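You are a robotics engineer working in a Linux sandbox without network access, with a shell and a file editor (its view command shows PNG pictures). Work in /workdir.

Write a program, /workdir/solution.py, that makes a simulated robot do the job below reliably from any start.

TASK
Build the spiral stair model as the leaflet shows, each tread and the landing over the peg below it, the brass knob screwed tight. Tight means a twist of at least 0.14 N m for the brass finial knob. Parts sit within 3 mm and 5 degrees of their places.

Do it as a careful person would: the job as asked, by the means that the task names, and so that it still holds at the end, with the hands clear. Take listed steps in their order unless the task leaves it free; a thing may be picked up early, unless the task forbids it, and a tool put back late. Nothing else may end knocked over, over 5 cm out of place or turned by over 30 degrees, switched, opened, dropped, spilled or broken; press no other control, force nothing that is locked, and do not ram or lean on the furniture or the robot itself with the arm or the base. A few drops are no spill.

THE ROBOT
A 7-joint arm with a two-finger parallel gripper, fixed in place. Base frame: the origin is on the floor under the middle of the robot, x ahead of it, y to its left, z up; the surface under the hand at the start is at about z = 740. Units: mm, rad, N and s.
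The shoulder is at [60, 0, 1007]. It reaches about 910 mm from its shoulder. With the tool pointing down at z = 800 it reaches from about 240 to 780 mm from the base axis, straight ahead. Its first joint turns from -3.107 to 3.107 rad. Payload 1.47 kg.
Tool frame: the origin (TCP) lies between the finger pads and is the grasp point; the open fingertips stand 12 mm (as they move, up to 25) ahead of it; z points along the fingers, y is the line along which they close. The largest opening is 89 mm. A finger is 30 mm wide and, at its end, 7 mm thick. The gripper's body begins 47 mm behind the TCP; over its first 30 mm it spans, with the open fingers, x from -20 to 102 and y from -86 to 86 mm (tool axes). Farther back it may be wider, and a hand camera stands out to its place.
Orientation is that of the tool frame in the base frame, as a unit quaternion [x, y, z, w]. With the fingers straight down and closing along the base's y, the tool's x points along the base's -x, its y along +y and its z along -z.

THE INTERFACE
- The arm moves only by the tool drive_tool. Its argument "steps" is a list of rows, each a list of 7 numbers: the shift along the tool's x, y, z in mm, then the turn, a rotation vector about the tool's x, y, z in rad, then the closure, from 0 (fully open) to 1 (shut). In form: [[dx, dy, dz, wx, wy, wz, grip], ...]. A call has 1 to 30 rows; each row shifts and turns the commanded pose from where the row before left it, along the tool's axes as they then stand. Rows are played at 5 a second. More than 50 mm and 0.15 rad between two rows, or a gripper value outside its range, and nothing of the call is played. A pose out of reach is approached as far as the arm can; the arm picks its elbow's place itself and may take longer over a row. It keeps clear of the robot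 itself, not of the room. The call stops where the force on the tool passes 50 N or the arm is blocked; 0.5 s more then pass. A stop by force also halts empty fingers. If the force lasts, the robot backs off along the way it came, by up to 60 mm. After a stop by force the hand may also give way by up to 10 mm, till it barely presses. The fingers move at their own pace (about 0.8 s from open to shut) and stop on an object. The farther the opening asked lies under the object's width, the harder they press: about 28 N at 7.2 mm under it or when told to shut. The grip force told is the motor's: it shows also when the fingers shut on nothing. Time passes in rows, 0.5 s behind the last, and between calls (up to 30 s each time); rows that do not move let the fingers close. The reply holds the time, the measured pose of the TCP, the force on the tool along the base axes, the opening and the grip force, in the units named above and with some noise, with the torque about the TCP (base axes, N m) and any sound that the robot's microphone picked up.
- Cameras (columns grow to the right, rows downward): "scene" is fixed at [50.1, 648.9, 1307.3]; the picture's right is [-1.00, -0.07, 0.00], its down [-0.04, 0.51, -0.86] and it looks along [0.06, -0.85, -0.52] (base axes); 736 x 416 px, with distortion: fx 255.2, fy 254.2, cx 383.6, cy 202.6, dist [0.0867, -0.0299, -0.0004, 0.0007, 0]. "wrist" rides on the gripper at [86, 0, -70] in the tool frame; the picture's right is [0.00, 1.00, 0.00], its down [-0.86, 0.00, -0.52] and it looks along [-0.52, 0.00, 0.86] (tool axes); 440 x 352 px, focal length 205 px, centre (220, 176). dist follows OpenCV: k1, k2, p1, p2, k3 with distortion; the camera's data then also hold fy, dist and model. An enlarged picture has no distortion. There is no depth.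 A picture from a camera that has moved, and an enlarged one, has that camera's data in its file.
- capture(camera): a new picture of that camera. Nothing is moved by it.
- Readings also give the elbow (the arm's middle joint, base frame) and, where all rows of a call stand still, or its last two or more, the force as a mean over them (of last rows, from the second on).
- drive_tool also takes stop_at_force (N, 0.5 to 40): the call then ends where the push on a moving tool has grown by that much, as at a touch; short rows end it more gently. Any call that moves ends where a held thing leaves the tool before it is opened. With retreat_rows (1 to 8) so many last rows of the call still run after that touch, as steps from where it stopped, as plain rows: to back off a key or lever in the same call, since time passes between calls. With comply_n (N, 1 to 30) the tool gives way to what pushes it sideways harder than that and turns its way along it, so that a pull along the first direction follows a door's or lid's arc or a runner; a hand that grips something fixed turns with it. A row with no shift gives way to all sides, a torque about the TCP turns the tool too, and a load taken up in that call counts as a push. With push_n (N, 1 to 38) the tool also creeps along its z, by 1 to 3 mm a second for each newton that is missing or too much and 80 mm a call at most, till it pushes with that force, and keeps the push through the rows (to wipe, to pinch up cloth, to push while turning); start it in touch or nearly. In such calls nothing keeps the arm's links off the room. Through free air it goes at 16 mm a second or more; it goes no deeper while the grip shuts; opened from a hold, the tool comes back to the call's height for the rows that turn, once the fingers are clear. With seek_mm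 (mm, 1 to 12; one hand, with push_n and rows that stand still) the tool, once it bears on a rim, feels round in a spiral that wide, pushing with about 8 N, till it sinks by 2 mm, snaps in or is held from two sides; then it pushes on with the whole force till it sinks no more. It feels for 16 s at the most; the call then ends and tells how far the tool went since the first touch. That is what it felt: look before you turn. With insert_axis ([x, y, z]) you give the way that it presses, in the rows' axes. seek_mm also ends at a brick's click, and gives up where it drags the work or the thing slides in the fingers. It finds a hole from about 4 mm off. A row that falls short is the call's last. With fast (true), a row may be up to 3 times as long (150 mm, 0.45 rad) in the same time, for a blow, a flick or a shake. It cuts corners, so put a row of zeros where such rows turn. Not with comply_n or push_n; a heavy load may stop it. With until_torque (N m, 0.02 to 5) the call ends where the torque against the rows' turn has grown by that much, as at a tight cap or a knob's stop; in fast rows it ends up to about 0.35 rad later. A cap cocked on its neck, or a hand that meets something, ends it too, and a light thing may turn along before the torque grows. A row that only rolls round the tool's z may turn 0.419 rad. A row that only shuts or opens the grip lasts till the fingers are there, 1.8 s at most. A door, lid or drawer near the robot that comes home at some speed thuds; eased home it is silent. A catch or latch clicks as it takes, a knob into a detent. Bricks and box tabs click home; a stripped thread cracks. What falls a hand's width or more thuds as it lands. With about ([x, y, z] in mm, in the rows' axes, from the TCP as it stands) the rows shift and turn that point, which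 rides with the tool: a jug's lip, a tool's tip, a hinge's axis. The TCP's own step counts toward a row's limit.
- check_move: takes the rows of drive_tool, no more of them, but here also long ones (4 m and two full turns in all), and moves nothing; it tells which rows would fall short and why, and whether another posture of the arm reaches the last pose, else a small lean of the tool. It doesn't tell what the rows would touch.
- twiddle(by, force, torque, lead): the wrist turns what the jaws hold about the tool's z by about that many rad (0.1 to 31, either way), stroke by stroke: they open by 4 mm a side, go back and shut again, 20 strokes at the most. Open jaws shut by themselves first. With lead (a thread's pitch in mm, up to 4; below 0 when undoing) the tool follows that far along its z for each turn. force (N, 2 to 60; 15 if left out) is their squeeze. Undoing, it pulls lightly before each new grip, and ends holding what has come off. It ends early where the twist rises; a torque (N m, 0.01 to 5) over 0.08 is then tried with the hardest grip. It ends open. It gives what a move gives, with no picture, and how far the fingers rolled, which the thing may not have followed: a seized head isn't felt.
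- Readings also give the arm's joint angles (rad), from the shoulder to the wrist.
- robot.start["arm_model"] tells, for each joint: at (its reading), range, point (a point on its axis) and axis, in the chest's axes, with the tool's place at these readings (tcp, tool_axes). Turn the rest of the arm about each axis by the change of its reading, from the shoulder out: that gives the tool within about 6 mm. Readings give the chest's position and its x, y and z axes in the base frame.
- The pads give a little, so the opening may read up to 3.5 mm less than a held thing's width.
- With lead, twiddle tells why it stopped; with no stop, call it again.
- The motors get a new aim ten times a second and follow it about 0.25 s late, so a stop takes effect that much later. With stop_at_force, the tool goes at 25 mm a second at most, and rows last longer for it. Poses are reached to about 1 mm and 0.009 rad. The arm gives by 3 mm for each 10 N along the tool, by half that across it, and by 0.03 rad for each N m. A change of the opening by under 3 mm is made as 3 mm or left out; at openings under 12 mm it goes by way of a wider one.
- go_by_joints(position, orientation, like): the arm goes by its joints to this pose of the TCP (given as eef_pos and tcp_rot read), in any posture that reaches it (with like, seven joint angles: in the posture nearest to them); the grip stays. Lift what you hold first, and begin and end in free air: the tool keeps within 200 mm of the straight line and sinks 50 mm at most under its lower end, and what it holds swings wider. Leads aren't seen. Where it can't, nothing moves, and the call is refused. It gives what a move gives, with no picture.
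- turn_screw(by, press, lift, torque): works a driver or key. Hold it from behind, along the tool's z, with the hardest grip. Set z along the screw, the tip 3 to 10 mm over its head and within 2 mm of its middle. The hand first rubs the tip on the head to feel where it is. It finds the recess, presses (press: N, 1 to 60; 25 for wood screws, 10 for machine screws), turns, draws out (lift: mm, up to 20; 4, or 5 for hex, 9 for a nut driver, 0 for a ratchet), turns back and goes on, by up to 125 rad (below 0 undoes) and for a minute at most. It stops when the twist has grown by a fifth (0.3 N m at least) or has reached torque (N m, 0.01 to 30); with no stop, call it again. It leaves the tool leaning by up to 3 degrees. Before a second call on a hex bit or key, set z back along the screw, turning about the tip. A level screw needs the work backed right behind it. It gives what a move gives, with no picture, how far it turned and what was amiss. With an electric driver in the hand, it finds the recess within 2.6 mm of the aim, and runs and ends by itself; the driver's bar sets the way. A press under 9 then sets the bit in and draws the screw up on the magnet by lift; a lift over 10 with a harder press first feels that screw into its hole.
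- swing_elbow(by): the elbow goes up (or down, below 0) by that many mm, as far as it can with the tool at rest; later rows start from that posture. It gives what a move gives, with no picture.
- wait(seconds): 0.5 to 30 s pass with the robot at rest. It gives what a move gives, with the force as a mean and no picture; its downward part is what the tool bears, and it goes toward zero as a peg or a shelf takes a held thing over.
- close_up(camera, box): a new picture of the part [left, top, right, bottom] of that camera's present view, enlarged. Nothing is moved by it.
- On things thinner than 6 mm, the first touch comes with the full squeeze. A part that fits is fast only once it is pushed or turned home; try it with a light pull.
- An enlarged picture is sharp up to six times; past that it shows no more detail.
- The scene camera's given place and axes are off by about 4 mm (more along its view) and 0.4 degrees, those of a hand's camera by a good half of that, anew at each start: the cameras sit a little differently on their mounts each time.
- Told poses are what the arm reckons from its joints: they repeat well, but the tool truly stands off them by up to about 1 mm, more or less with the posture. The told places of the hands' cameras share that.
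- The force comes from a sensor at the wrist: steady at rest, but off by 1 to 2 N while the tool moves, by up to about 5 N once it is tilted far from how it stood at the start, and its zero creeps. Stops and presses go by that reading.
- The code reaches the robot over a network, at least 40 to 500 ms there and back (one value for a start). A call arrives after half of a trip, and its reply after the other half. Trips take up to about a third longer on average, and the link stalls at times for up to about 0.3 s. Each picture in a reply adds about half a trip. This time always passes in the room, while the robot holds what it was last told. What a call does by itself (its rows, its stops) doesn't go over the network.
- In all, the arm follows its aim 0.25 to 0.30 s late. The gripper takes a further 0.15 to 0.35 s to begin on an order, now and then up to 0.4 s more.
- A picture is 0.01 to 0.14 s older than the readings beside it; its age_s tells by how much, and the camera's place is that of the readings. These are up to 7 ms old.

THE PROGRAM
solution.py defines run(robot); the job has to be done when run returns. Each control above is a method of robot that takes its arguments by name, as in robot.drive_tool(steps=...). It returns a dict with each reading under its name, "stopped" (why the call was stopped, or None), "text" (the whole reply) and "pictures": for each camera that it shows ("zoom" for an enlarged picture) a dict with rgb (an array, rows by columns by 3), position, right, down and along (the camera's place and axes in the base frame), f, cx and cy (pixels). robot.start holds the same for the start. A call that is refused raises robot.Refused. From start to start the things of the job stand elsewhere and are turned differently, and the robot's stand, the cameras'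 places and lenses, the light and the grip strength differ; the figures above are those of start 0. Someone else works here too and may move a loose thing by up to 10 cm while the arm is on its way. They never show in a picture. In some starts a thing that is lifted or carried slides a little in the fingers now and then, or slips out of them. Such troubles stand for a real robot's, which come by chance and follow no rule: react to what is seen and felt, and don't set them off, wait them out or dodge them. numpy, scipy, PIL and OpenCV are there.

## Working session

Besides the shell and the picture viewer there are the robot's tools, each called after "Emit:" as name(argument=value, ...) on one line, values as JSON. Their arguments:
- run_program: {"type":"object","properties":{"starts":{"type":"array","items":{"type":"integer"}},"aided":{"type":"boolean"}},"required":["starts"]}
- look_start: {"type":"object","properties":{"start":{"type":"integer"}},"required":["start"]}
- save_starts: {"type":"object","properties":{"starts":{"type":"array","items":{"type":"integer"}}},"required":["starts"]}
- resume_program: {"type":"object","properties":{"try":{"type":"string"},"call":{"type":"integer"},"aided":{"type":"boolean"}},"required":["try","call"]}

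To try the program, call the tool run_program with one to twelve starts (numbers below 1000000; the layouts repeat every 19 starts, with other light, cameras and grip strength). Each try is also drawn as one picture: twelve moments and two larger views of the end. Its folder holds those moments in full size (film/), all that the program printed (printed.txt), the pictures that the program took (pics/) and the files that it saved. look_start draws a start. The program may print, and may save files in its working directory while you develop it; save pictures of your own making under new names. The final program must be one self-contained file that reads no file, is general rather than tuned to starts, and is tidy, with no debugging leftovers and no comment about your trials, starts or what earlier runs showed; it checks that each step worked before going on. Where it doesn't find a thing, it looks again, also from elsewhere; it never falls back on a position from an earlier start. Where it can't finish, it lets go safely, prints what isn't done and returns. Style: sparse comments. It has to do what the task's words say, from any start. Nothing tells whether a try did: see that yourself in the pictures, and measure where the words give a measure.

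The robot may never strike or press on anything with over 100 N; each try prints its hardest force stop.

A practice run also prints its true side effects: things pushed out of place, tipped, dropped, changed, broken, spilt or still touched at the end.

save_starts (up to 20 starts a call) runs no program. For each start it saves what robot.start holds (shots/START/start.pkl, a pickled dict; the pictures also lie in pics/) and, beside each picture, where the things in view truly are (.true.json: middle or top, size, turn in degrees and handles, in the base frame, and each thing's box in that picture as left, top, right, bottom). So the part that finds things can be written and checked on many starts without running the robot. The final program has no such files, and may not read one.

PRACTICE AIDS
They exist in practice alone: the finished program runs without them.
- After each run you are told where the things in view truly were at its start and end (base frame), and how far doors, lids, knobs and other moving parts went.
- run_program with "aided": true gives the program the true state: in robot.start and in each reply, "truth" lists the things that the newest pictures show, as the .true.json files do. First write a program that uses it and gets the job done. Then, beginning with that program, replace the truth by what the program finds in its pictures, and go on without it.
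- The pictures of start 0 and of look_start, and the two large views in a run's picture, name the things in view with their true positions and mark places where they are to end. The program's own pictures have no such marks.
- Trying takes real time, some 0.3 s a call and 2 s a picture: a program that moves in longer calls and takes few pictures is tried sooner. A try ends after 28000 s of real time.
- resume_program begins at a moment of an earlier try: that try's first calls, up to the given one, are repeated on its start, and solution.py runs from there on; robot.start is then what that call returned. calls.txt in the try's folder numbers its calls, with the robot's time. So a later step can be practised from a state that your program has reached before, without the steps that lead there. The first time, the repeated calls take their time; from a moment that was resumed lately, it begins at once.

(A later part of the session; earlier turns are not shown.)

View /workdir/runs/054_start129/film.png

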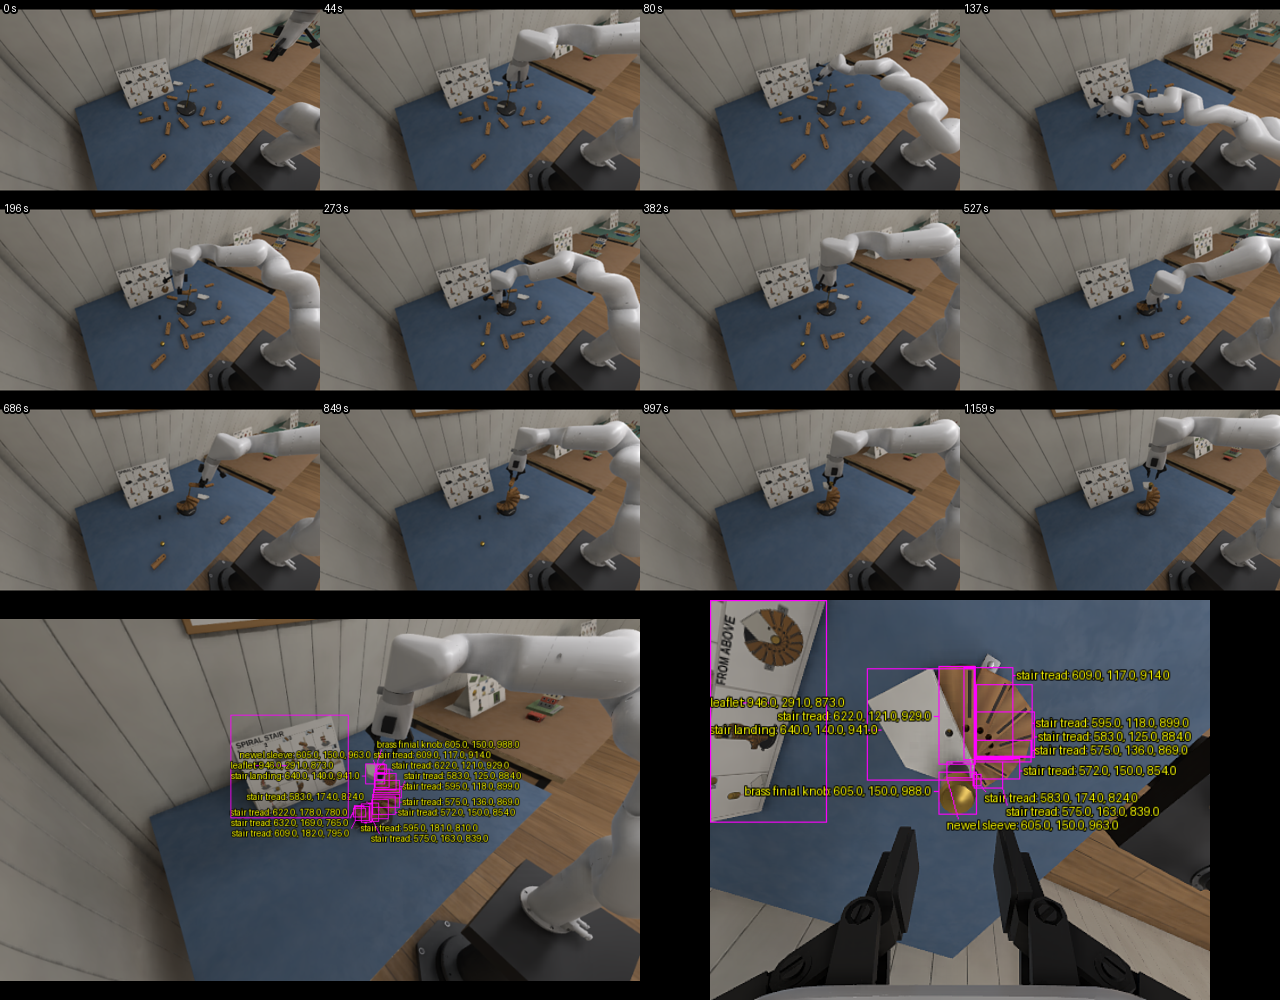

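```bash
cd /workdir && ls runs/054_start129 runs/054_start129/film; for d in runs/054_*; do echo $d; grep -i twiddle $d/calls.txt | cut -c1-330; done; cat runs/054_start129/printed.txt; grep -rl leaflet shots/*/ 2>/dev/null | head -3
```

```text
runs/054_start129:
calls.txt
film
film.png
pics
printed.txt
solution.py

runs/054_start129/film:
00_0s.png
01_44s.png
02_80s.png
03_137s.png
04_196s.png
05_273s.png
06_382s.png
07_527s.png
08_686s.png
09_849s.png
10_997s.png
11_1159s.png
runs/054_start118
619 1234.8 s twiddle
620 1296.9 s twiddle
621 1323.0 s twiddle
runs/054_start119
643 1199.5 s twiddle
644 1261.4 s twiddle
645 1285.9 s twiddle
runs/054_start120
637 1231.0 s twiddle
638 1292.7 s twiddle
639 1317.1 s twiddle
runs/054_start121
665 1352.1 s twiddle
666 1413.8 s twiddle
667 1439.2 s twiddle
runs/054_start122
668 1085.0 s twiddle
669 1147.8 s twiddle
670 1172.0 s twiddle
runs/054_start123
627 1020.5 s twiddle
628 1082.2 s twiddle
629 1107.3 s twiddle
runs/054_start124
713 1363.5 s twiddle
714 1426.6 s twiddle
715 1453.3 s twiddle
runs/054_start125
608 956.9 s twiddle
609 1018.4 s twiddle
610 1042.9 s twiddle
runs/054_start126
644 1043.4 s twiddle
645 1104.5 s twiddle
646 1130.0 s twiddle
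runs/054_start127
629 1077.4 s twiddle
630 1140.2 s twiddle
631 1163.5 s twiddle
runs/054_start128
678 1225.6 s twiddle
679 1287.6 s twiddle
680 1320.9 s twiddle
runs/054_start129
609 1067.8 s twiddle
610 1129.5 s twiddle
611 1155.4 s twiddle
The stair is built and its knob is tight.
```

```bash
cd /workdir && python - <<'E'
import cv2,numpy as np,glob
fs=sorted(glob.glob('runs/054_start129/film/*.png'))
ims=[cv2.imread(f) for f in fs]
print(ims[0].shape)
h,w=ims[0].shape[:2]
def crop(im): return im[int(.25*h):int(.58*h),int(.34*w):int(.58*w)]
a,b=crop(ims[0]),crop(ims[-1])
d=np.clip(4*np.abs(a.astype(int)-b),0,255).astype(np.uint8)
cv2.imwrite('pics/m.png',cv2.resize(np.hstack([a,b,d]),None,fx=2.5,fy=2.5))
ga=cv2.cvtColor(a,cv2.COLOR_BGR2GRAY).astype(np.float32)[25:95,25:100]
for im in ims:
    g=cv2.cvtColor(crop(im),cv2.COLOR_BGR2GRAY).astype(np.float32)[25:95,25:100]
    print(cv2.phaseCorrelate(ga,g))
E
grep -o '"name": "[a-z ]*"' shots/*/pics/*scene*.true.json 2>/dev/null | cut -d: -f3 | sort | uniq -c; ls shots | head -30
```

```text
(400, 640, 3)
((0.5, 0.0), 1.0)
((0.5223304524101664, 0.019614122051287097), 1.107083406801577)
((0.5227056839928963, 0.016885894421747594), 1.1030720749607792)
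((0.5010028006667326, 0.06658679449223115), 1.0948376826003745)
((0.5138527563491877, -0.005883519525212932), 1.0982261926156502)
((0.5033977923572763, 0.009102342231734895), 1.1074227799309624)
((0.5092535549417789, -0.0012256521119766717), 1.1122133648837054)
((0.5065396532829496, 0.037235541943161365), 1.1070430925157335)
((0.4935115543603956, 0.027541550936341253), 1.112462670714767)
((0.5153965460356176, 0.010791763019085465), 1.1035112056025753)
((0.49651114520536765, -0.00545312016893007), 1.1007142165855126)
((0.5183962523742238, -0.002265909335214644), 0.9953614430074339)
     19  "brass finial knob"
     19  "newel sleeve"
     19  "stair landing"
    228  "stair tread"
0
1
10
11
12
13
14
15
16
17
18
2
3
4
5
6
7
8
9
```

View /workdir/pics/m.png

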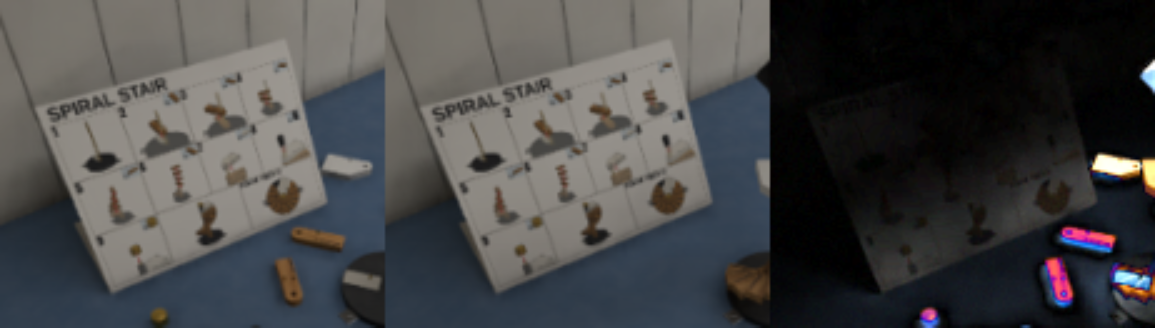

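```bash
cd /workdir; ls runs/053_start63 | head -20; cat runs/053_start63/printed.txt | head -30; cat dev/inj3.py; grep -n -i "force\b\|blocked\|50 N" runs/053_start63/trace.txt | head -10
```

```text
calls.txt
film
film.png
out.pkl
pics
printed.txt
solution.py
trace.txt
built 0 k0@90 the sleeve is no longer where it was
0 yaw  maxpos 0


# dev only: lays the round parts on their sides in front of the leaflet
def _lay(self, kind, rng):
    arm, scene = self.arm, self.scene
    part = next(p for p in scene.loose if p.kind is kind)
    plan = scene.pick_plan(part, [grasp(kind, 0, f, l) for l in (0.45, 0.3, 0) for f in np.radians(np.arange(0, 360, 20))])
    if plan is None: return
    self.pick(part, plan)
    feet = scene.room[(scene.room[:, 2] < TABLE + 1) & (scene.room[:, 3] == 6), :3]
    feet = feet[np.linalg.norm((feet - SHOULDER)[:, :2], axis=1) < 860]
    others = np.vstack([p.points for p in scene.loose])
    for _ in range(600 * (len(feet) > 0)):
        spot = feet[rng.integers(len(feet))] - [rng.uniform(15, 34), 0, 0]
        if cKDTree(others).query(spot)[0] < 40: continue
        T = hand_at((0, 0, 0), rng.uniform(-1, 1), -0.9); P = apply(T, arm.held.points)
        T = shifted(T, (*(spot - apply(T, arm.held.middle))[:2], TABLE + 7 - P[:, 2].min()))
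        q = Space(scene.obstacles(), arm.width + 8, arm.held).posture(down_to(T, HOVER), 8)
        if q is not None:
            self.go(q); arm.line(T, stop_at_force=5); self.let_go(arm.width + 8); self.dropped = True
            scene.loose.append(Part(kind, flat(*spot[:2], TABLE, 0), sure=False)); print('LAID', kind.name, spot.round()); return
    self.park()
_first = set()
_rp = Scene.righting_plan
def _righting(self, part, *a):
    if part.kind not in _first:
        _first.add(part.kind)
        if self.drag_plan(part, True): return None
    return _rp(self, part, *a)
Scene.righting_plan = _righting
_dp = Scene.drag_plan
def _drag_plan(self, *a):
    r = _dp(self, *a); print('   how', r and (r[0].round(), r[1], round(r[2][1]))); return r
Scene.drag_plan = _drag_plan
def _build(self):
    self.search(0); rng = np.random.default_rng(int(abs(self.scene.base[0, 3]) * 1000))
    for kind in (SLEEVE, KNOB):
        try: _lay(self, kind, rng)
        except Trouble as e: print('Setback in lay', e)
        self.clear_doubts()
    for i in range(16):
        if not self.scene.lacking() and all(p.upright and p.sure for p in self.scene.loose) or self.scene.built > 1: break
        try:
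            self.clear_doubts()
            if self.scene.lacking() or not all(p.upright for p in self.scene.loose): self.step(1)
        except Trouble as e: print('Setback', e)
Builder.build = _build
9:# go_by_joints @61: the force on the tool passed its limit at 56 N (the readings are from after the stop); the F=[-0.4, -7.7, 3.3] w=26.8 z=865.6 
```

Emit:
run_program(starts=[130,131,132,133,134,135,136,137,138,139,140,141])

```text
start 130: the program ran to its end; ended at 1169 s after 621 calls; force stops 0; side effects: none; picture: runs/055_start130/film.png
truly, at the start (base frame, mm): stair tread middle [373.0, 250.0, 751.0], turned -143.0 degrees; stair tread middle [784.0, -87.0, 751.0], turned 94.0 degrees; stair tread middle [639.0, 280.0, 751.0], turned 3.0 degrees; stair tread middle [594.0, -87.0, 751.0], turned 177.0 degrees; stair tread middle [378.0, -44.0, 751.0], turned -87.0 degrees; stair tread middle [472.0, -23.0, 751.0], turned 18.0 degrees; stair tread middle [470.0, 476.0, 751.0], turned 17.0 degrees; stair tread middle [569.0, -291.0, 751.0], turned 55.0 degrees; stair tread middle [767.0, 27.0, 751.0], turned 64.0 degrees; stair tread middle [718.0, 155.0, 751.0], turned -7.0 degrees; stair tread middle [791.0, 305.0, 751.0], turned -178.0 degrees; stair tread middle [686.0, -326.0, 751.0], turned 111.0 degrees; stair landing middle [827.0, -249.0, 747.0], turned -167.0 degrees; newel sleeve middle [621.0, 366.0, 754.0], turned 178.0 degrees; brass finial knob middle [663.0, 218.0, 750.0], turned 159.0 degrees
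truly, at the end (base frame, mm): stair tread middle [572.0, 49.0, 854.0], turned 180.0 degrees; stair tread middle [595.0, 81.0, 810.0], turned 107.0 degrees; stair tread middle [575.0, 63.0, 839.0], turned 155.0 degrees; stair tread middle [632.0, 69.0, 765.0], turned 35.0 degrees; stair tread middle [575.0, 36.0, 869.0], turned -157.0 degrees; stair tread middle [622.0, 78.0, 780.0], turned 59.0 degrees; stair tread middle [622.0, 21.0, 929.0], turned -59.0 degrees; stair tread middle [595.0, 18.0, 899.0], turned -108.0 degrees; stair tread middle [583.0, 74.0, 824.0], turned 131.0 degrees; stair tread middle [609.0, 83.0, 795.0], turned 83.0 degrees; stair tread middle [583.0, 25.0, 884.0], turned -132.0 degrees; stair tread middle [609.0, 17.0, 914.0], turned -84.0 degrees; stair landing middle [640.0, 41.0, 941.0], turned -37.0 degrees; newel sleeve middle [605.0, 50.0, 963.0], turned -122.0 degrees; brass finial knob middle [605.0, 50.0, 988.0], turned -118.0 degrees
The stair is built and its knob is tight.

start 131: the program ran to its end; ended at 1374 s after 697 calls; force stops 0; side effects: none; picture: runs/055_start131/film.png
truly, at the start (base frame, mm): stair tread middle [819.0, 51.0, 751.0], turned -6.0 degrees; stair tread middle [689.0, 197.0, 751.0], turned -59.0 degrees; stair tread middle [464.0, 437.0, 751.0], turned -39.0 degrees; stair tread middle [636.0, -51.0, 751.0], turned 60.0 degrees; stair tread middle [599.0, 553.0, 751.0], turned 159.0 degrees; stair tread middle [773.0, -71.0, 751.0], turned 42.0 degrees; stair tread middle [502.0, 237.0, 751.0], turned -12.0 degrees; stair tread middle [480.0, -26.0, 751.0], turned 87.0 degrees; stair tread middle [492.0, 325.0, 751.0], turned -75.0 degrees; stair tread middle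 [460.0, -263.0, 751.0], turned 79.0 degrees; stair tread middle [663.0, 392.0, 751.0], turned -8.0 degrees; stair tread middle [656.0, -169.0, 751.0], turned 77.0 degrees; stair landing middle [421.0, 141.0, 747.0], turned 179.0 degrees; newel sleeve middle [718.0, 97.0, 754.0], turned 79.0 degrees; brass finial knob middle [809.0, 135.0, 750.0], turned 96.0 degrees
truly, at the end (base frame, mm): stair tread middle [583.0, 125.0, 884.0], turned -131.0 degrees; stair tread middle [622.0, 178.0, 780.0], turned 59.0 degrees; stair tread middle [572.0, 149.0, 854.0], turned -179.0 degrees; stair tread middle [609.0, 182.0, 795.0], turned 83.0 degrees; stair tread middle [622.0, 121.0, 929.0], turned -59.0 degrees; stair tread middle [609.0, 117.0, 914.0], turned -84.0 degrees; stair tread middle [632.0, 169.0, 765.0], turned 35.0 degrees; stair tread middle [583.0, 174.0, 824.0], turned 132.0 degrees; stair tread middle [595.0, 181.0, 810.0], turned 107.0 degrees; stair tread middle [595.0, 118.0, 899.0], turned -107.0 degrees; stair tread middle [575.0, 163.0, 839.0], turned 156.0 degrees; stair tread middle [575.0, 136.0, 869.0], turned -155.0 degrees; stair landing middle [640.0, 141.0, 941.0], turned -37.0 degrees; newel sleeve middle [605.0, 150.0, 963.0], turned 128.0 degrees; brass finial knob middle [605.0, 150.0, 988.0], turned -172.0 degrees
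Setback: the tread slipped out of the fingers.
The stair is built and its knob is tight.

start 132: the program ran to its end; ended at 1288 s after 638 calls; force stops 0; side effects: none; picture: runs/055_start132/film.png
truly, at the start (base frame, mm): stair tread middle [671.0, 254.0, 751.0], turned -105.0 degrees; stair tread middle [486.0, 5.0, 751.0], turned 105.0 degrees; stair tread middle [345.0, 197.0, 751.0], turned -85.0 degrees; stair tread middle [606.0, -218.0, 751.0], turned 97.0 degrees; stair tread middle [568.0, 256.0, 751.0], turned 87.0 degrees; stair tread middle [754.0, 124.0, 751.0], turned -122.0 degrees; stair tread middle [474.0, 456.0, 751.0], turned 148.0 degrees; stair tread middle [654.0, -390.0, 751.0], turned -126.0 degrees; stair tread middle [838.0, 164.0, 751.0], turned -114.0 degrees; stair tread middle [509.0, -156.0, 751.0], turned -73.0 degrees; stair tread middle [799.0, 439.0, 751.0], turned -98.0 degrees; stair tread middle [789.0, -22.0, 751.0], turned -178.0 degrees; stair landing middle [848.0, -195.0, 747.0], turned -131.0 degrees; newel sleeve middle [441.0, 100.0, 754.0], turned 95.0 degrees; brass finial knob middle [650.0, 407.0, 750.0], turned -79.0 degrees
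truly, at the end (base frame, mm): stair tread middle [595.0, 81.0, 810.0], turned 108.0 degrees; stair tread middle [632.0, 70.0, 765.0], turned 36.0 degrees; stair tread middle [583.0, 25.0, 884.0], turned -131.0 degrees; stair tread middle [575.0, 36.0, 869.0], turned -155.0 degrees; stair tread middle [583.0, 74.0, 824.0], turned 132.0 degrees; stair tread middle [622.0, 79.0, 780.0], turned 59.0 degrees; stair tread middle [596.0, 18.0, 899.0], turned -107.0 degrees; stair tread middle [609.0, 17.0, 914.0], turned -83.0 degrees; stair tread middle [575.0, 63.0, 839.0], turned 155.0 degrees; stair tread middle [572.0, 49.0, 854.0], turned -180.0 degrees; stair tread middle [622.0, 21.0, 929.0], turned -59.0 degrees; stair tread middle [609.0, 83.0, 795.0], turned 84.0 degrees; stair landing middle [640.0, 41.0, 941.0], turned -35.0 degrees; newel sleeve middle [605.0, 50.0, 963.0], turned 131.0 degrees; brass finial knob middle [605.0, 50.0, 988.0], turned 9.0 degrees
The stair is built and its knob is tight.

start 133: the program ran to its end; ended at 1158 s after 648 calls; force stops 0; side effects: none; picture: runs/055_start133/film.png
truly, at the start (base frame, mm): stair tread middle [539.0, 191.0, 751.0], turned 22.0 degrees; stair tread middle [518.0, -79.0, 751.0], turned 118.0 degrees; stair tread middle [711.0, 226.0, 751.0], turned -124.0 degrees; stair tread middle [454.0, -202.0, 751.0], turned 92.0 degrees; stair tread middle [449.0, 443.0, 751.0], turned -29.0 degrees; stair tread middle [471.0, 39.0, 751.0], turned 125.0 degrees; stair tread middle [470.0, 317.0, 751.0], turned 56.0 degrees; stair tread middle [738.0, -82.0, 751.0], turned 2.0 degrees; stair tread middle [580.0, 413.0, 751.0], turned -14.0 degrees; stair tread middle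 [715.0, -315.0, 751.0], turned -70.0 degrees; stair tread middle [580.0, 318.0, 751.0], turned 151.0 degrees; stair tread middle [627.0, -180.0, 751.0], turned 31.0 degrees; stair landing middle [547.0, -407.0, 747.0], turned 24.0 degrees; newel sleeve middle [740.0, 63.0, 754.0], turned -36.0 degrees; brass finial knob middle [687.0, 88.0, 750.0], turned 20.0 degrees
truly, at the end (base frame, mm): stair tread middle [609.0, 83.0, 795.0], turned 83.0 degrees; stair tread middle [622.0, 78.0, 780.0], turned 60.0 degrees; stair tread middle [595.0, 81.0, 809.0], turned 107.0 degrees; stair tread middle [572.0, 49.0, 854.0], turned 180.0 degrees; stair tread middle [609.0, 17.0, 914.0], turned -83.0 degrees; stair tread middle [632.0, 69.0, 765.0], turned 35.0 degrees; stair tread middle [575.0, 36.0, 869.0], turned -156.0 degrees; stair tread middle [583.0, 25.0, 884.0], turned -132.0 degrees; stair tread middle [595.0, 18.0, 899.0], turned -108.0 degrees; stair tread middle [622.0, 21.0, 929.0], turned -59.0 degrees; stair tread middle [575.0, 63.0, 839.0], turned 156.0 degrees; stair tread middle [583.0, 74.0, 824.0], turned 132.0 degrees; stair landing middle [640.0, 41.0, 941.0], turned -36.0 degrees; newel sleeve middle [605.0, 50.0, 963.0], turned 113.0 degrees; brass finial knob middle [605.0, 50.0, 988.0], turned 124.0 degrees
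The stair is built and its knob is tight.

start 134: the program ran to its end; ended at 1333 s after 757 calls; force stops 0; side effects: none; picture: runs/055_start134/film.png
truly, at the start (base frame, mm): stair tread middle [742.0, 203.0, 751.0], turned -61.0 degrees; stair tread middle [702.0, -127.0, 751.0], turned 177.0 degrees; stair tread middle [501.0, -51.0, 751.0], turned -98.0 degrees; stair tread middle [500.0, -422.0, 751.0], turned -1.0 degrees; stair tread middle [693.0, 94.0, 751.0], turned 16.0 degrees; stair tread middle [463.0, -272.0, 751.0], turned 105.0 degrees; stair tread middle [516.0, 303.0, 751.0], turned 141.0 degrees; stair tread middle [613.0, -321.0, 751.0], turned 52.0 degrees; stair tread middle [439.0, 183.0, 751.0], turned 154.0 degrees; stair tread middle [546.0, -168.0, 751.0], turned 90.0 degrees; stair tread middle [407.0, 4.0, 751.0], turned -110.0 degrees; stair tread middle [733.0, -45.0, 751.0], turned 91.0 degrees; stair landing middle [745.0, -270.0, 747.0], turned 169.0 degrees; newel sleeve middle [821.0, 30.0, 754.0], turned 119.0 degrees; brass finial knob middle [597.0, 152.0, 750.0], turned 145.0 degrees
truly, at the end (base frame, mm): stair tread middle [583.0, -75.0, 884.0], turned -131.0 degrees; stair tread middle [596.0, -19.0, 810.0], turned 106.0 degrees; stair tread middle [632.0, -31.0, 765.0], turned 35.0 degrees; stair tread middle [609.0, -83.0, 914.0], turned -84.0 degrees; stair tread middle [622.0, -79.0, 929.0], turned -60.0 degrees; stair tread middle [575.0, -37.0, 839.0], turned 156.0 degrees; stair tread middle [595.0, -82.0, 899.0], turned -108.0 degrees; stair tread middle [572.0, -50.0, 854.0], turned 179.0 degrees; stair tread middle [575.0, -64.0, 869.0], turned -156.0 degrees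; stair tread middle [609.0, -17.0, 795.0], turned 83.0 degrees; stair tread middle [583.0, -26.0, 824.0], turned 132.0 degrees; stair tread middle [622.0, -22.0, 780.0], turned 59.0 degrees; stair landing middle [639.0, -59.0, 941.0], turned -36.0 degrees; newel sleeve middle [605.0, -50.0, 963.0], turned 178.0 degrees; brass finial knob middle [605.0, -50.0, 988.0], turned -113.0 degrees
Setback: the tread slipped out of the fingers.
Setback: the tread slipped out of the fingers.
Setback: the fingers did not close on the tread.
Setback: the tread is no longer where it was.
The stair is built and its knob is tight.

start 135: the program ran to its end; ended at 1147 s after 596 calls; force stops 0; side effects: none; picture: runs/055_start135/film.png
truly, at the start (base frame, mm): stair tread middle [408.0, 82.0, 751.0], turned -11.0 degrees; stair tread middle [384.0, -38.0, 751.0], turned -89.0 degrees; stair tread middle [363.0, 402.0, 751.0], turned -147.0 degrees; stair tread middle [522.0, -184.0, 751.0], turned 47.0 degrees; stair tread middle [537.0, 326.0, 751.0], turned -75.0 degrees; stair tread middle [555.0, -48.0, 751.0], turned 119.0 degrees; stair tread middle [722.0, 126.0, 751.0], turned -42.0 degrees; stair tread middle [617.0, -286.0, 751.0], turned -137.0 degrees; stair tread middle [688.0, 305.0, 751.0], turned -167.0 degrees; stair tread middle [467.0, 174.0, 751.0], turned 26.0 degrees; stair tread middle [583.0, 485.0, 751.0], turned -59.0 degrees; stair tread middle [741.0, -191.0, 751.0], turned 136.0 degrees; stair landing middle [742.0, -14.0, 747.0], turned 64.0 degrees; newel sleeve middle [789.0, 199.0, 754.0], turned -88.0 degrees; brass finial knob middle [348.0, 307.0, 750.0], turned 3.0 degrees
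truly, at the end (base frame, mm): stair tread middle [575.0, 163.0, 839.0], turned 156.0 degrees; stair tread middle [572.0, 150.0, 854.0], turned -180.0 degrees; stair tread middle [595.0, 119.0, 899.0], turned -108.0 degrees; stair tread middle [583.0, 125.0, 884.0], turned -131.0 degrees; stair tread middle [622.0, 178.0, 780.0], turned 59.0 degrees; stair tread middle [583.0, 174.0, 824.0], turned 132.0 degrees; stair tread middle [632.0, 169.0, 765.0], turned 35.0 degrees; stair tread middle [622.0, 121.0, 929.0], turned -60.0 degrees; stair tread middle [609.0, 183.0, 795.0], turned 83.0 degrees; stair tread middle [595.0, 181.0, 810.0], turned 109.0 degrees; stair tread middle [575.0, 136.0, 869.0], turned -156.0 degrees; stair tread middle [609.0, 117.0, 914.0], turned -83.0 degrees; stair landing middle [639.0, 141.0, 941.0], turned -36.0 degrees; newel sleeve middle [605.0, 150.0, 963.0], turned -2.0 degrees; brass finial knob middle [605.0, 150.0, 988.0], turned 98.0 degrees
Setback: the tread is no longer where it was.
Setback: the tread is no longer where it was.
The stair is built and its knob is tight.

start 136: the program ran to its end; ended at 1191 s after 651 calls; force stops 0; side effects: none; picture: runs/055_start136/film.png
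truly, at the start (base frame, mm): stair tread middle [413.0, 273.0, 751.0], turned 8.0 degrees; stair tread middle [384.0, 63.0, 751.0], turned 73.0 degrees; stair tread middle [432.0, 389.0, 751.0], turned -107.0 degrees; stair tread middle [570.0, -62.0, 751.0], turned -120.0 degrees; stair tread middle [684.0, 336.0, 751.0], turned -134.0 degrees; stair tread middle [520.0, 194.0, 751.0], turned -115.0 degrees; stair tread middle [565.0, 568.0, 751.0], turned 47.0 degrees; stair tread middle [787.0, 54.0, 751.0], turned -112.0 degrees; stair tread middle [580.0, 441.0, 751.0], turned 115.0 degrees; stair tread middle [536.0, 80.0, 751.0], turned -62.0 degrees; stair tread middle [695.0, 225.0, 751.0], turned -67.0 degrees; stair tread middle [730.0, -265.0, 751.0], turned 174.0 degrees; stair landing middle [763.0, -64.0, 747.0], turned -118.0 degrees; newel sleeve middle [683.0, 453.0, 754.0], turned 54.0 degrees; brass finial knob middle [686.0, 98.0, 750.0], turned 80.0 degrees
truly, at the end (base frame, mm): stair tread middle [572.0, 149.0, 854.0], turned -180.0 degrees; stair tread middle [575.0, 136.0, 869.0], turned -155.0 degrees; stair tread middle [596.0, 118.0, 899.0], turned -106.0 degrees; stair tread middle [575.0, 162.0, 839.0], turned 156.0 degrees; stair tread middle [595.0, 181.0, 810.0], turned 108.0 degrees; stair tread middle [622.0, 178.0, 780.0], turned 59.0 degrees; stair tread middle [609.0, 117.0, 914.0], turned -83.0 degrees; stair tread middle [583.0, 174.0, 824.0], turned 132.0 degrees; stair tread middle [583.0, 125.0, 884.0], turned -131.0 degrees; stair tread middle [632.0, 169.0, 765.0], turned 35.0 degrees; stair tread middle [609.0, 182.0, 795.0], turned 83.0 degrees; stair tread middle [622.0, 121.0, 929.0], turned -59.0 degrees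; stair landing middle [640.0, 141.0, 941.0], turned -36.0 degrees; newel sleeve middle [605.0, 150.0, 963.0], turned 122.0 degrees; brass finial knob middle [605.0, 150.0, 988.0], turned -178.0 degrees
Setback: the tread is no longer where it was.
The stair is built and its knob is tight.

start 137: the program ran to its end; ended at 1213 s after 649 calls; force stops 0; side effects: none; picture: runs/055_start137/film.png
truly, at the start (base frame, mm): stair tread middle [423.0, 624.0, 751.0], turned 27.0 degrees; stair tread middle [756.0, -27.0, 751.0], turned -150.0 degrees; stair tread middle [383.0, 456.0, 751.0], turned 14.0 degrees; stair tread middle [741.0, -122.0, 751.0], turned 24.0 degrees; stair tread middle [512.0, 426.0, 751.0], turned 12.0 degrees; stair tread middle [487.0, 120.0, 751.0], turned 16.0 degrees; stair tread middle [436.0, 195.0, 751.0], turned -19.0 degrees; stair tread middle [554.0, -100.0, 751.0], turned -88.0 degrees; stair tread middle [441.0, 293.0, 751.0], turned 151.0 degrees; stair tread middle [586.0, 3.0, 751.0], turned 147.0 degrees; stair tread middle [683.0, 324.0, 751.0], turned 128.0 degrees; stair tread middle [423.0, 18.0, 751.0], turned 58.0 degrees; stair landing middle [794.0, 165.0, 747.0], turned -61.0 degrees; newel sleeve middle [709.0, 211.0, 754.0], turned -109.0 degrees; brass finial knob middle [693.0, 446.0, 750.0], turned -143.0 degrees
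truly, at the end (base frame, mm): stair tread middle [622.0, 171.0, 929.0], turned -60.0 degrees; stair tread middle [575.0, 186.0, 869.0], turned -156.0 degrees; stair tread middle [595.0, 168.0, 899.0], turned -108.0 degrees; stair tread middle [609.0, 167.0, 914.0], turned -84.0 degrees; stair tread middle [575.0, 213.0, 839.0], turned 156.0 degrees; stair tread middle [583.0, 224.0, 824.0], turned 132.0 degrees; stair tread middle [622.0, 228.0, 780.0], turned 59.0 degrees; stair tread middle [583.0, 175.0, 884.0], turned -132.0 degrees; stair tread middle [609.0, 233.0, 795.0], turned 84.0 degrees; stair tread middle [595.0, 231.0, 810.0], turned 108.0 degrees; stair tread middle [632.0, 219.0, 765.0], turned 35.0 degrees; stair tread middle [572.0, 199.0, 854.0], turned 180.0 degrees; stair landing middle [639.0, 190.0, 941.0], turned -37.0 degrees; newel sleeve middle [605.0, 200.0, 963.0], turned -52.0 degrees; brass finial knob middle [605.0, 200.0, 988.0], turned -57.0 degrees
Setback: the fingers did not close on the tread.
The stair is built and its knob is tight.

start 138: the program ran to its end; ended at 1216 s after 626 calls; force stops 0; side effects: none; picture: runs/055_start138/film.png
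truly, at the start (base frame, mm): stair tread middle [621.0, 360.0, 751.0], turned -8.0 degrees; stair tread middle [553.0, -219.0, 751.0], turned -48.0 degrees; stair tread middle [384.0, 114.0, 751.0], turned 9.0 degrees; stair tread middle [413.0, -7.0, 751.0], turned 82.0 degrees; stair tread middle [758.0, 338.0, 751.0], turned 114.0 degrees; stair tread middle [517.0, -299.0, 751.0], turned 178.0 degrees; stair tread middle [504.0, 435.0, 751.0], turned -2.0 degrees; stair tread middle [740.0, -173.0, 751.0], turned 144.0 degrees; stair tread middle [401.0, 361.0, 751.0], turned -24.0 degrees; stair tread middle [728.0, 156.0, 751.0], turned -103.0 degrees; stair tread middle [636.0, 203.0, 751.0], turned -50.0 degrees; stair tread middle [740.0, -19.0, 751.0], turned 58.0 degrees; stair landing middle [578.0, -83.0, 747.0], turned -108.0 degrees; newel sleeve middle [740.0, 469.0, 754.0], turned 1.0 degrees; brass finial knob middle [474.0, 116.0, 750.0], turned 74.0 degrees
truly, at the end (base frame, mm): stair tread middle [572.0, 100.0, 854.0], turned 179.0 degrees; stair tread middle [575.0, 86.0, 869.0], turned -156.0 degrees; stair tread middle [575.0, 113.0, 839.0], turned 156.0 degrees; stair tread middle [583.0, 124.0, 824.0], turned 132.0 degrees; stair tread middle [622.0, 128.0, 780.0], turned 60.0 degrees; stair tread middle [622.0, 71.0, 929.0], turned -59.0 degrees; stair tread middle [595.0, 68.0, 899.0], turned -108.0 degrees; stair tread middle [609.0, 67.0, 914.0], turned -83.0 degrees; stair tread middle [583.0, 75.0, 884.0], turned -132.0 degrees; stair tread middle [632.0, 119.0, 765.0], turned 35.0 degrees; stair tread middle [595.0, 131.0, 809.0], turned 107.0 degrees; stair tread middle [609.0, 133.0, 795.0], turned 83.0 degrees; stair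 landing middle [640.0, 91.0, 941.0], turned -36.0 degrees; newel sleeve middle [605.0, 100.0, 963.0], turned 14.0 degrees; brass finial knob middle [605.0, 100.0, 988.0], turned 151.0 degrees
Setback: the fingers did not close on the tread.
The stair is built and its knob is tight.

start 139: the program ran to its end; ended at 1182 s after 673 calls; force stops 0; side effects: none; picture: runs/055_start139/film.png
truly, at the start (base frame, mm): stair tread middle [462.0, 56.0, 751.0], turned 105.0 degrees; stair tread middle [541.0, -231.0, 751.0], turned -166.0 degrees; stair tread middle [413.0, 257.0, 751.0], turned 179.0 degrees; stair tread middle [667.0, -259.0, 751.0], turned 165.0 degrees; stair tread middle [561.0, 333.0, 751.0], turned 121.0 degrees; stair tread middle [772.0, -374.0, 751.0], turned 160.0 degrees; stair tread middle [703.0, 53.0, 751.0], turned 165.0 degrees; stair tread middle [446.0, -77.0, 751.0], turned 49.0 degrees; stair tread middle [747.0, -108.0, 751.0], turned 125.0 degrees; stair tread middle [617.0, -353.0, 751.0], turned -102.0 degrees; stair tread middle [524.0, 212.0, 751.0], turned 114.0 degrees; stair tread middle [419.0, -381.0, 751.0], turned 119.0 degrees; stair landing middle [850.0, -185.0, 747.0], turned -110.0 degrees; newel sleeve middle [749.0, 304.0, 754.0], turned 143.0 degrees; brass finial knob middle [682.0, 397.0, 750.0], turned 81.0 degrees
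truly, at the end (base frame, mm): stair tread middle [609.0, -17.0, 795.0], turned 83.0 degrees; stair tread middle [595.0, -19.0, 810.0], turned 107.0 degrees; stair tread middle [583.0, -74.0, 884.0], turned -132.0 degrees; stair tread middle [575.0, -37.0, 839.0], turned 156.0 degrees; stair tread middle [622.0, -78.0, 929.0], turned -60.0 degrees; stair tread middle [595.0, -81.0, 899.0], turned -108.0 degrees; stair tread middle [632.0, -30.0, 765.0], turned 36.0 degrees; stair tread middle [583.0, -26.0, 824.0], turned 132.0 degrees; stair tread middle [622.0, -21.0, 780.0], turned 59.0 degrees; stair tread middle [575.0, -64.0, 869.0], turned -156.0 degrees; stair tread middle [572.0, -50.0, 854.0], turned 180.0 degrees; stair tread middle [609.0, -83.0, 914.0], turned -84.0 degrees; stair landing middle [640.0, -59.0, 941.0], turned -36.0 degrees; newel sleeve middle [605.0, -50.0, 963.0], turned -99.0 degrees; brass finial knob middle [605.0, -50.0, 988.0], turned 179.0 degrees
Setback: the tread is no longer where it was.
Setback: the tread is no longer where it was.
Setback: the sleeve slipped out of the fingers.
Setback: the knob slipped out of the fingers.
The stair is built and its knob is tight.

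start 140: the program ran to its end; ended at 1352 s after 628 calls; force stops 0; side effects: none; picture: runs/055_start140/film.png
truly, at the start (base frame, mm): stair tread middle [732.0, 284.0, 751.0], turned -164.0 degrees; stair tread middle [482.0, 34.0, 751.0], turned -168.0 degrees; stair tread middle [504.0, 191.0, 751.0], turned 135.0 degrees; stair tread middle [549.0, -366.0, 751.0], turned 109.0 degrees; stair tread middle [569.0, 335.0, 751.0], turned 0.0 degrees; stair tread middle [573.0, -155.0, 751.0], turned -177.0 degrees; stair tread middle [617.0, 185.0, 751.0], turned -22.0 degrees; stair tread middle [354.0, -240.0, 751.0], turned -162.0 degrees; stair tread middle [402.0, 291.0, 751.0], turned 74.0 degrees; stair tread middle [758.0, -83.0, 751.0], turned 13.0 degrees; stair tread middle [756.0, 121.0, 751.0], turned 67.0 degrees; stair tread middle [413.0, -63.0, 751.0], turned -80.0 degrees; stair landing middle [869.0, -173.0, 747.0], turned 170.0 degrees; newel sleeve middle [664.0, 113.0, 754.0], turned -141.0 degrees; brass finial knob middle [661.0, 400.0, 750.0], turned 56.0 degrees
truly, at the end (base frame, mm): stair tread middle [575.0, -14.0, 869.0], turned -156.0 degrees; stair tread middle [632.0, 19.0, 765.0], turned 35.0 degrees; stair tread middle [583.0, 24.0, 824.0], turned 131.0 degrees; stair tread middle [622.0, -29.0, 929.0], turned -59.0 degrees; stair tread middle [583.0, -25.0, 884.0], turned -132.0 degrees; stair tread middle [622.0, 28.0, 780.0], turned 59.0 degrees; stair tread middle [609.0, 33.0, 795.0], turned 83.0 degrees; stair tread middle [595.0, -32.0, 899.0], turned -108.0 degrees; stair tread middle [609.0, -33.0, 914.0], turned -83.0 degrees; stair tread middle [572.0, 0.0, 854.0], turned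 179.0 degrees; stair tread middle [575.0, 13.0, 839.0], turned 156.0 degrees; stair tread middle [596.0, 31.0, 810.0], turned 107.0 degrees; stair landing middle [640.0, -9.0, 941.0], turned -36.0 degrees; newel sleeve middle [605.0, 0.0, 963.0], turned -107.0 degrees; brass finial knob middle [605.0, 0.0, 988.0], turned 156.0 degrees
The stair is built and its knob is tight.

start 141: the program ran to its end; ended at 1155 s after 649 calls; force stops 0; side effects: none; picture: runs/055_start141/film.png
truly, at the start (base frame, mm): stair tread middle [578.0, 68.0, 751.0], turned 79.0 degrees; stair tread middle [686.0, -456.0, 751.0], turned -98.0 degrees; stair tread middle [542.0, 256.0, 751.0], turned -143.0 degrees; stair tread middle [336.0, -308.0, 751.0], turned 30.0 degrees; stair tread middle [675.0, 194.0, 751.0], turned -73.0 degrees; stair tread middle [584.0, -224.0, 751.0], turned -76.0 degrees; stair tread middle [496.0, 147.0, 751.0], turned -110.0 degrees; stair tread middle [837.0, -112.0, 751.0], turned 57.0 degrees; stair tread middle [702.0, 92.0, 751.0], turned 32.0 degrees; stair tread middle [742.0, -2.0, 751.0], turned 176.0 degrees; stair tread middle [791.0, 306.0, 751.0], turned -53.0 degrees; stair tread middle [477.0, -236.0, 751.0], turned 111.0 degrees; stair landing middle [680.0, -205.0, 747.0], turned -56.0 degrees; newel sleeve middle [787.0, 178.0, 754.0], turned -21.0 degrees; brass finial knob middle [512.0, -144.0, 750.0], turned -48.0 degrees
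truly, at the end (base frame, mm): stair tread middle [632.0, -31.0, 765.0], turned 35.0 degrees; stair tread middle [595.0, -82.0, 899.0], turned -107.0 degrees; stair tread middle [583.0, -75.0, 884.0], turned -132.0 degrees; stair tread middle [622.0, -79.0, 929.0], turned -59.0 degrees; stair tread middle [575.0, -64.0, 869.0], turned -157.0 degrees; stair tread middle [583.0, -26.0, 824.0], turned 132.0 degrees; stair tread middle [575.0, -37.0, 839.0], turned 155.0 degrees; stair tread middle [622.0, -22.0, 780.0], turned 59.0 degrees; stair tread middle [595.0, -19.0, 810.0], turned 107.0 degrees; stair tread middle [609.0, -17.0, 795.0], turned 83.0 degrees; stair tread middle [609.0, -83.0, 914.0], turned -83.0 degrees; stair tread middle [572.0, -50.0, 854.0], turned 180.0 degrees; stair landing middle [639.0, -60.0, 941.0], turned -37.0 degrees; newel sleeve middle [605.0, -50.0, 963.0], turned 47.0 degrees; brass finial knob middle [605.0, -50.0, 988.0], turned 5.0 degrees
Setback: the fingertips did not find the tread.
The stair is built and its knob is tight.
```

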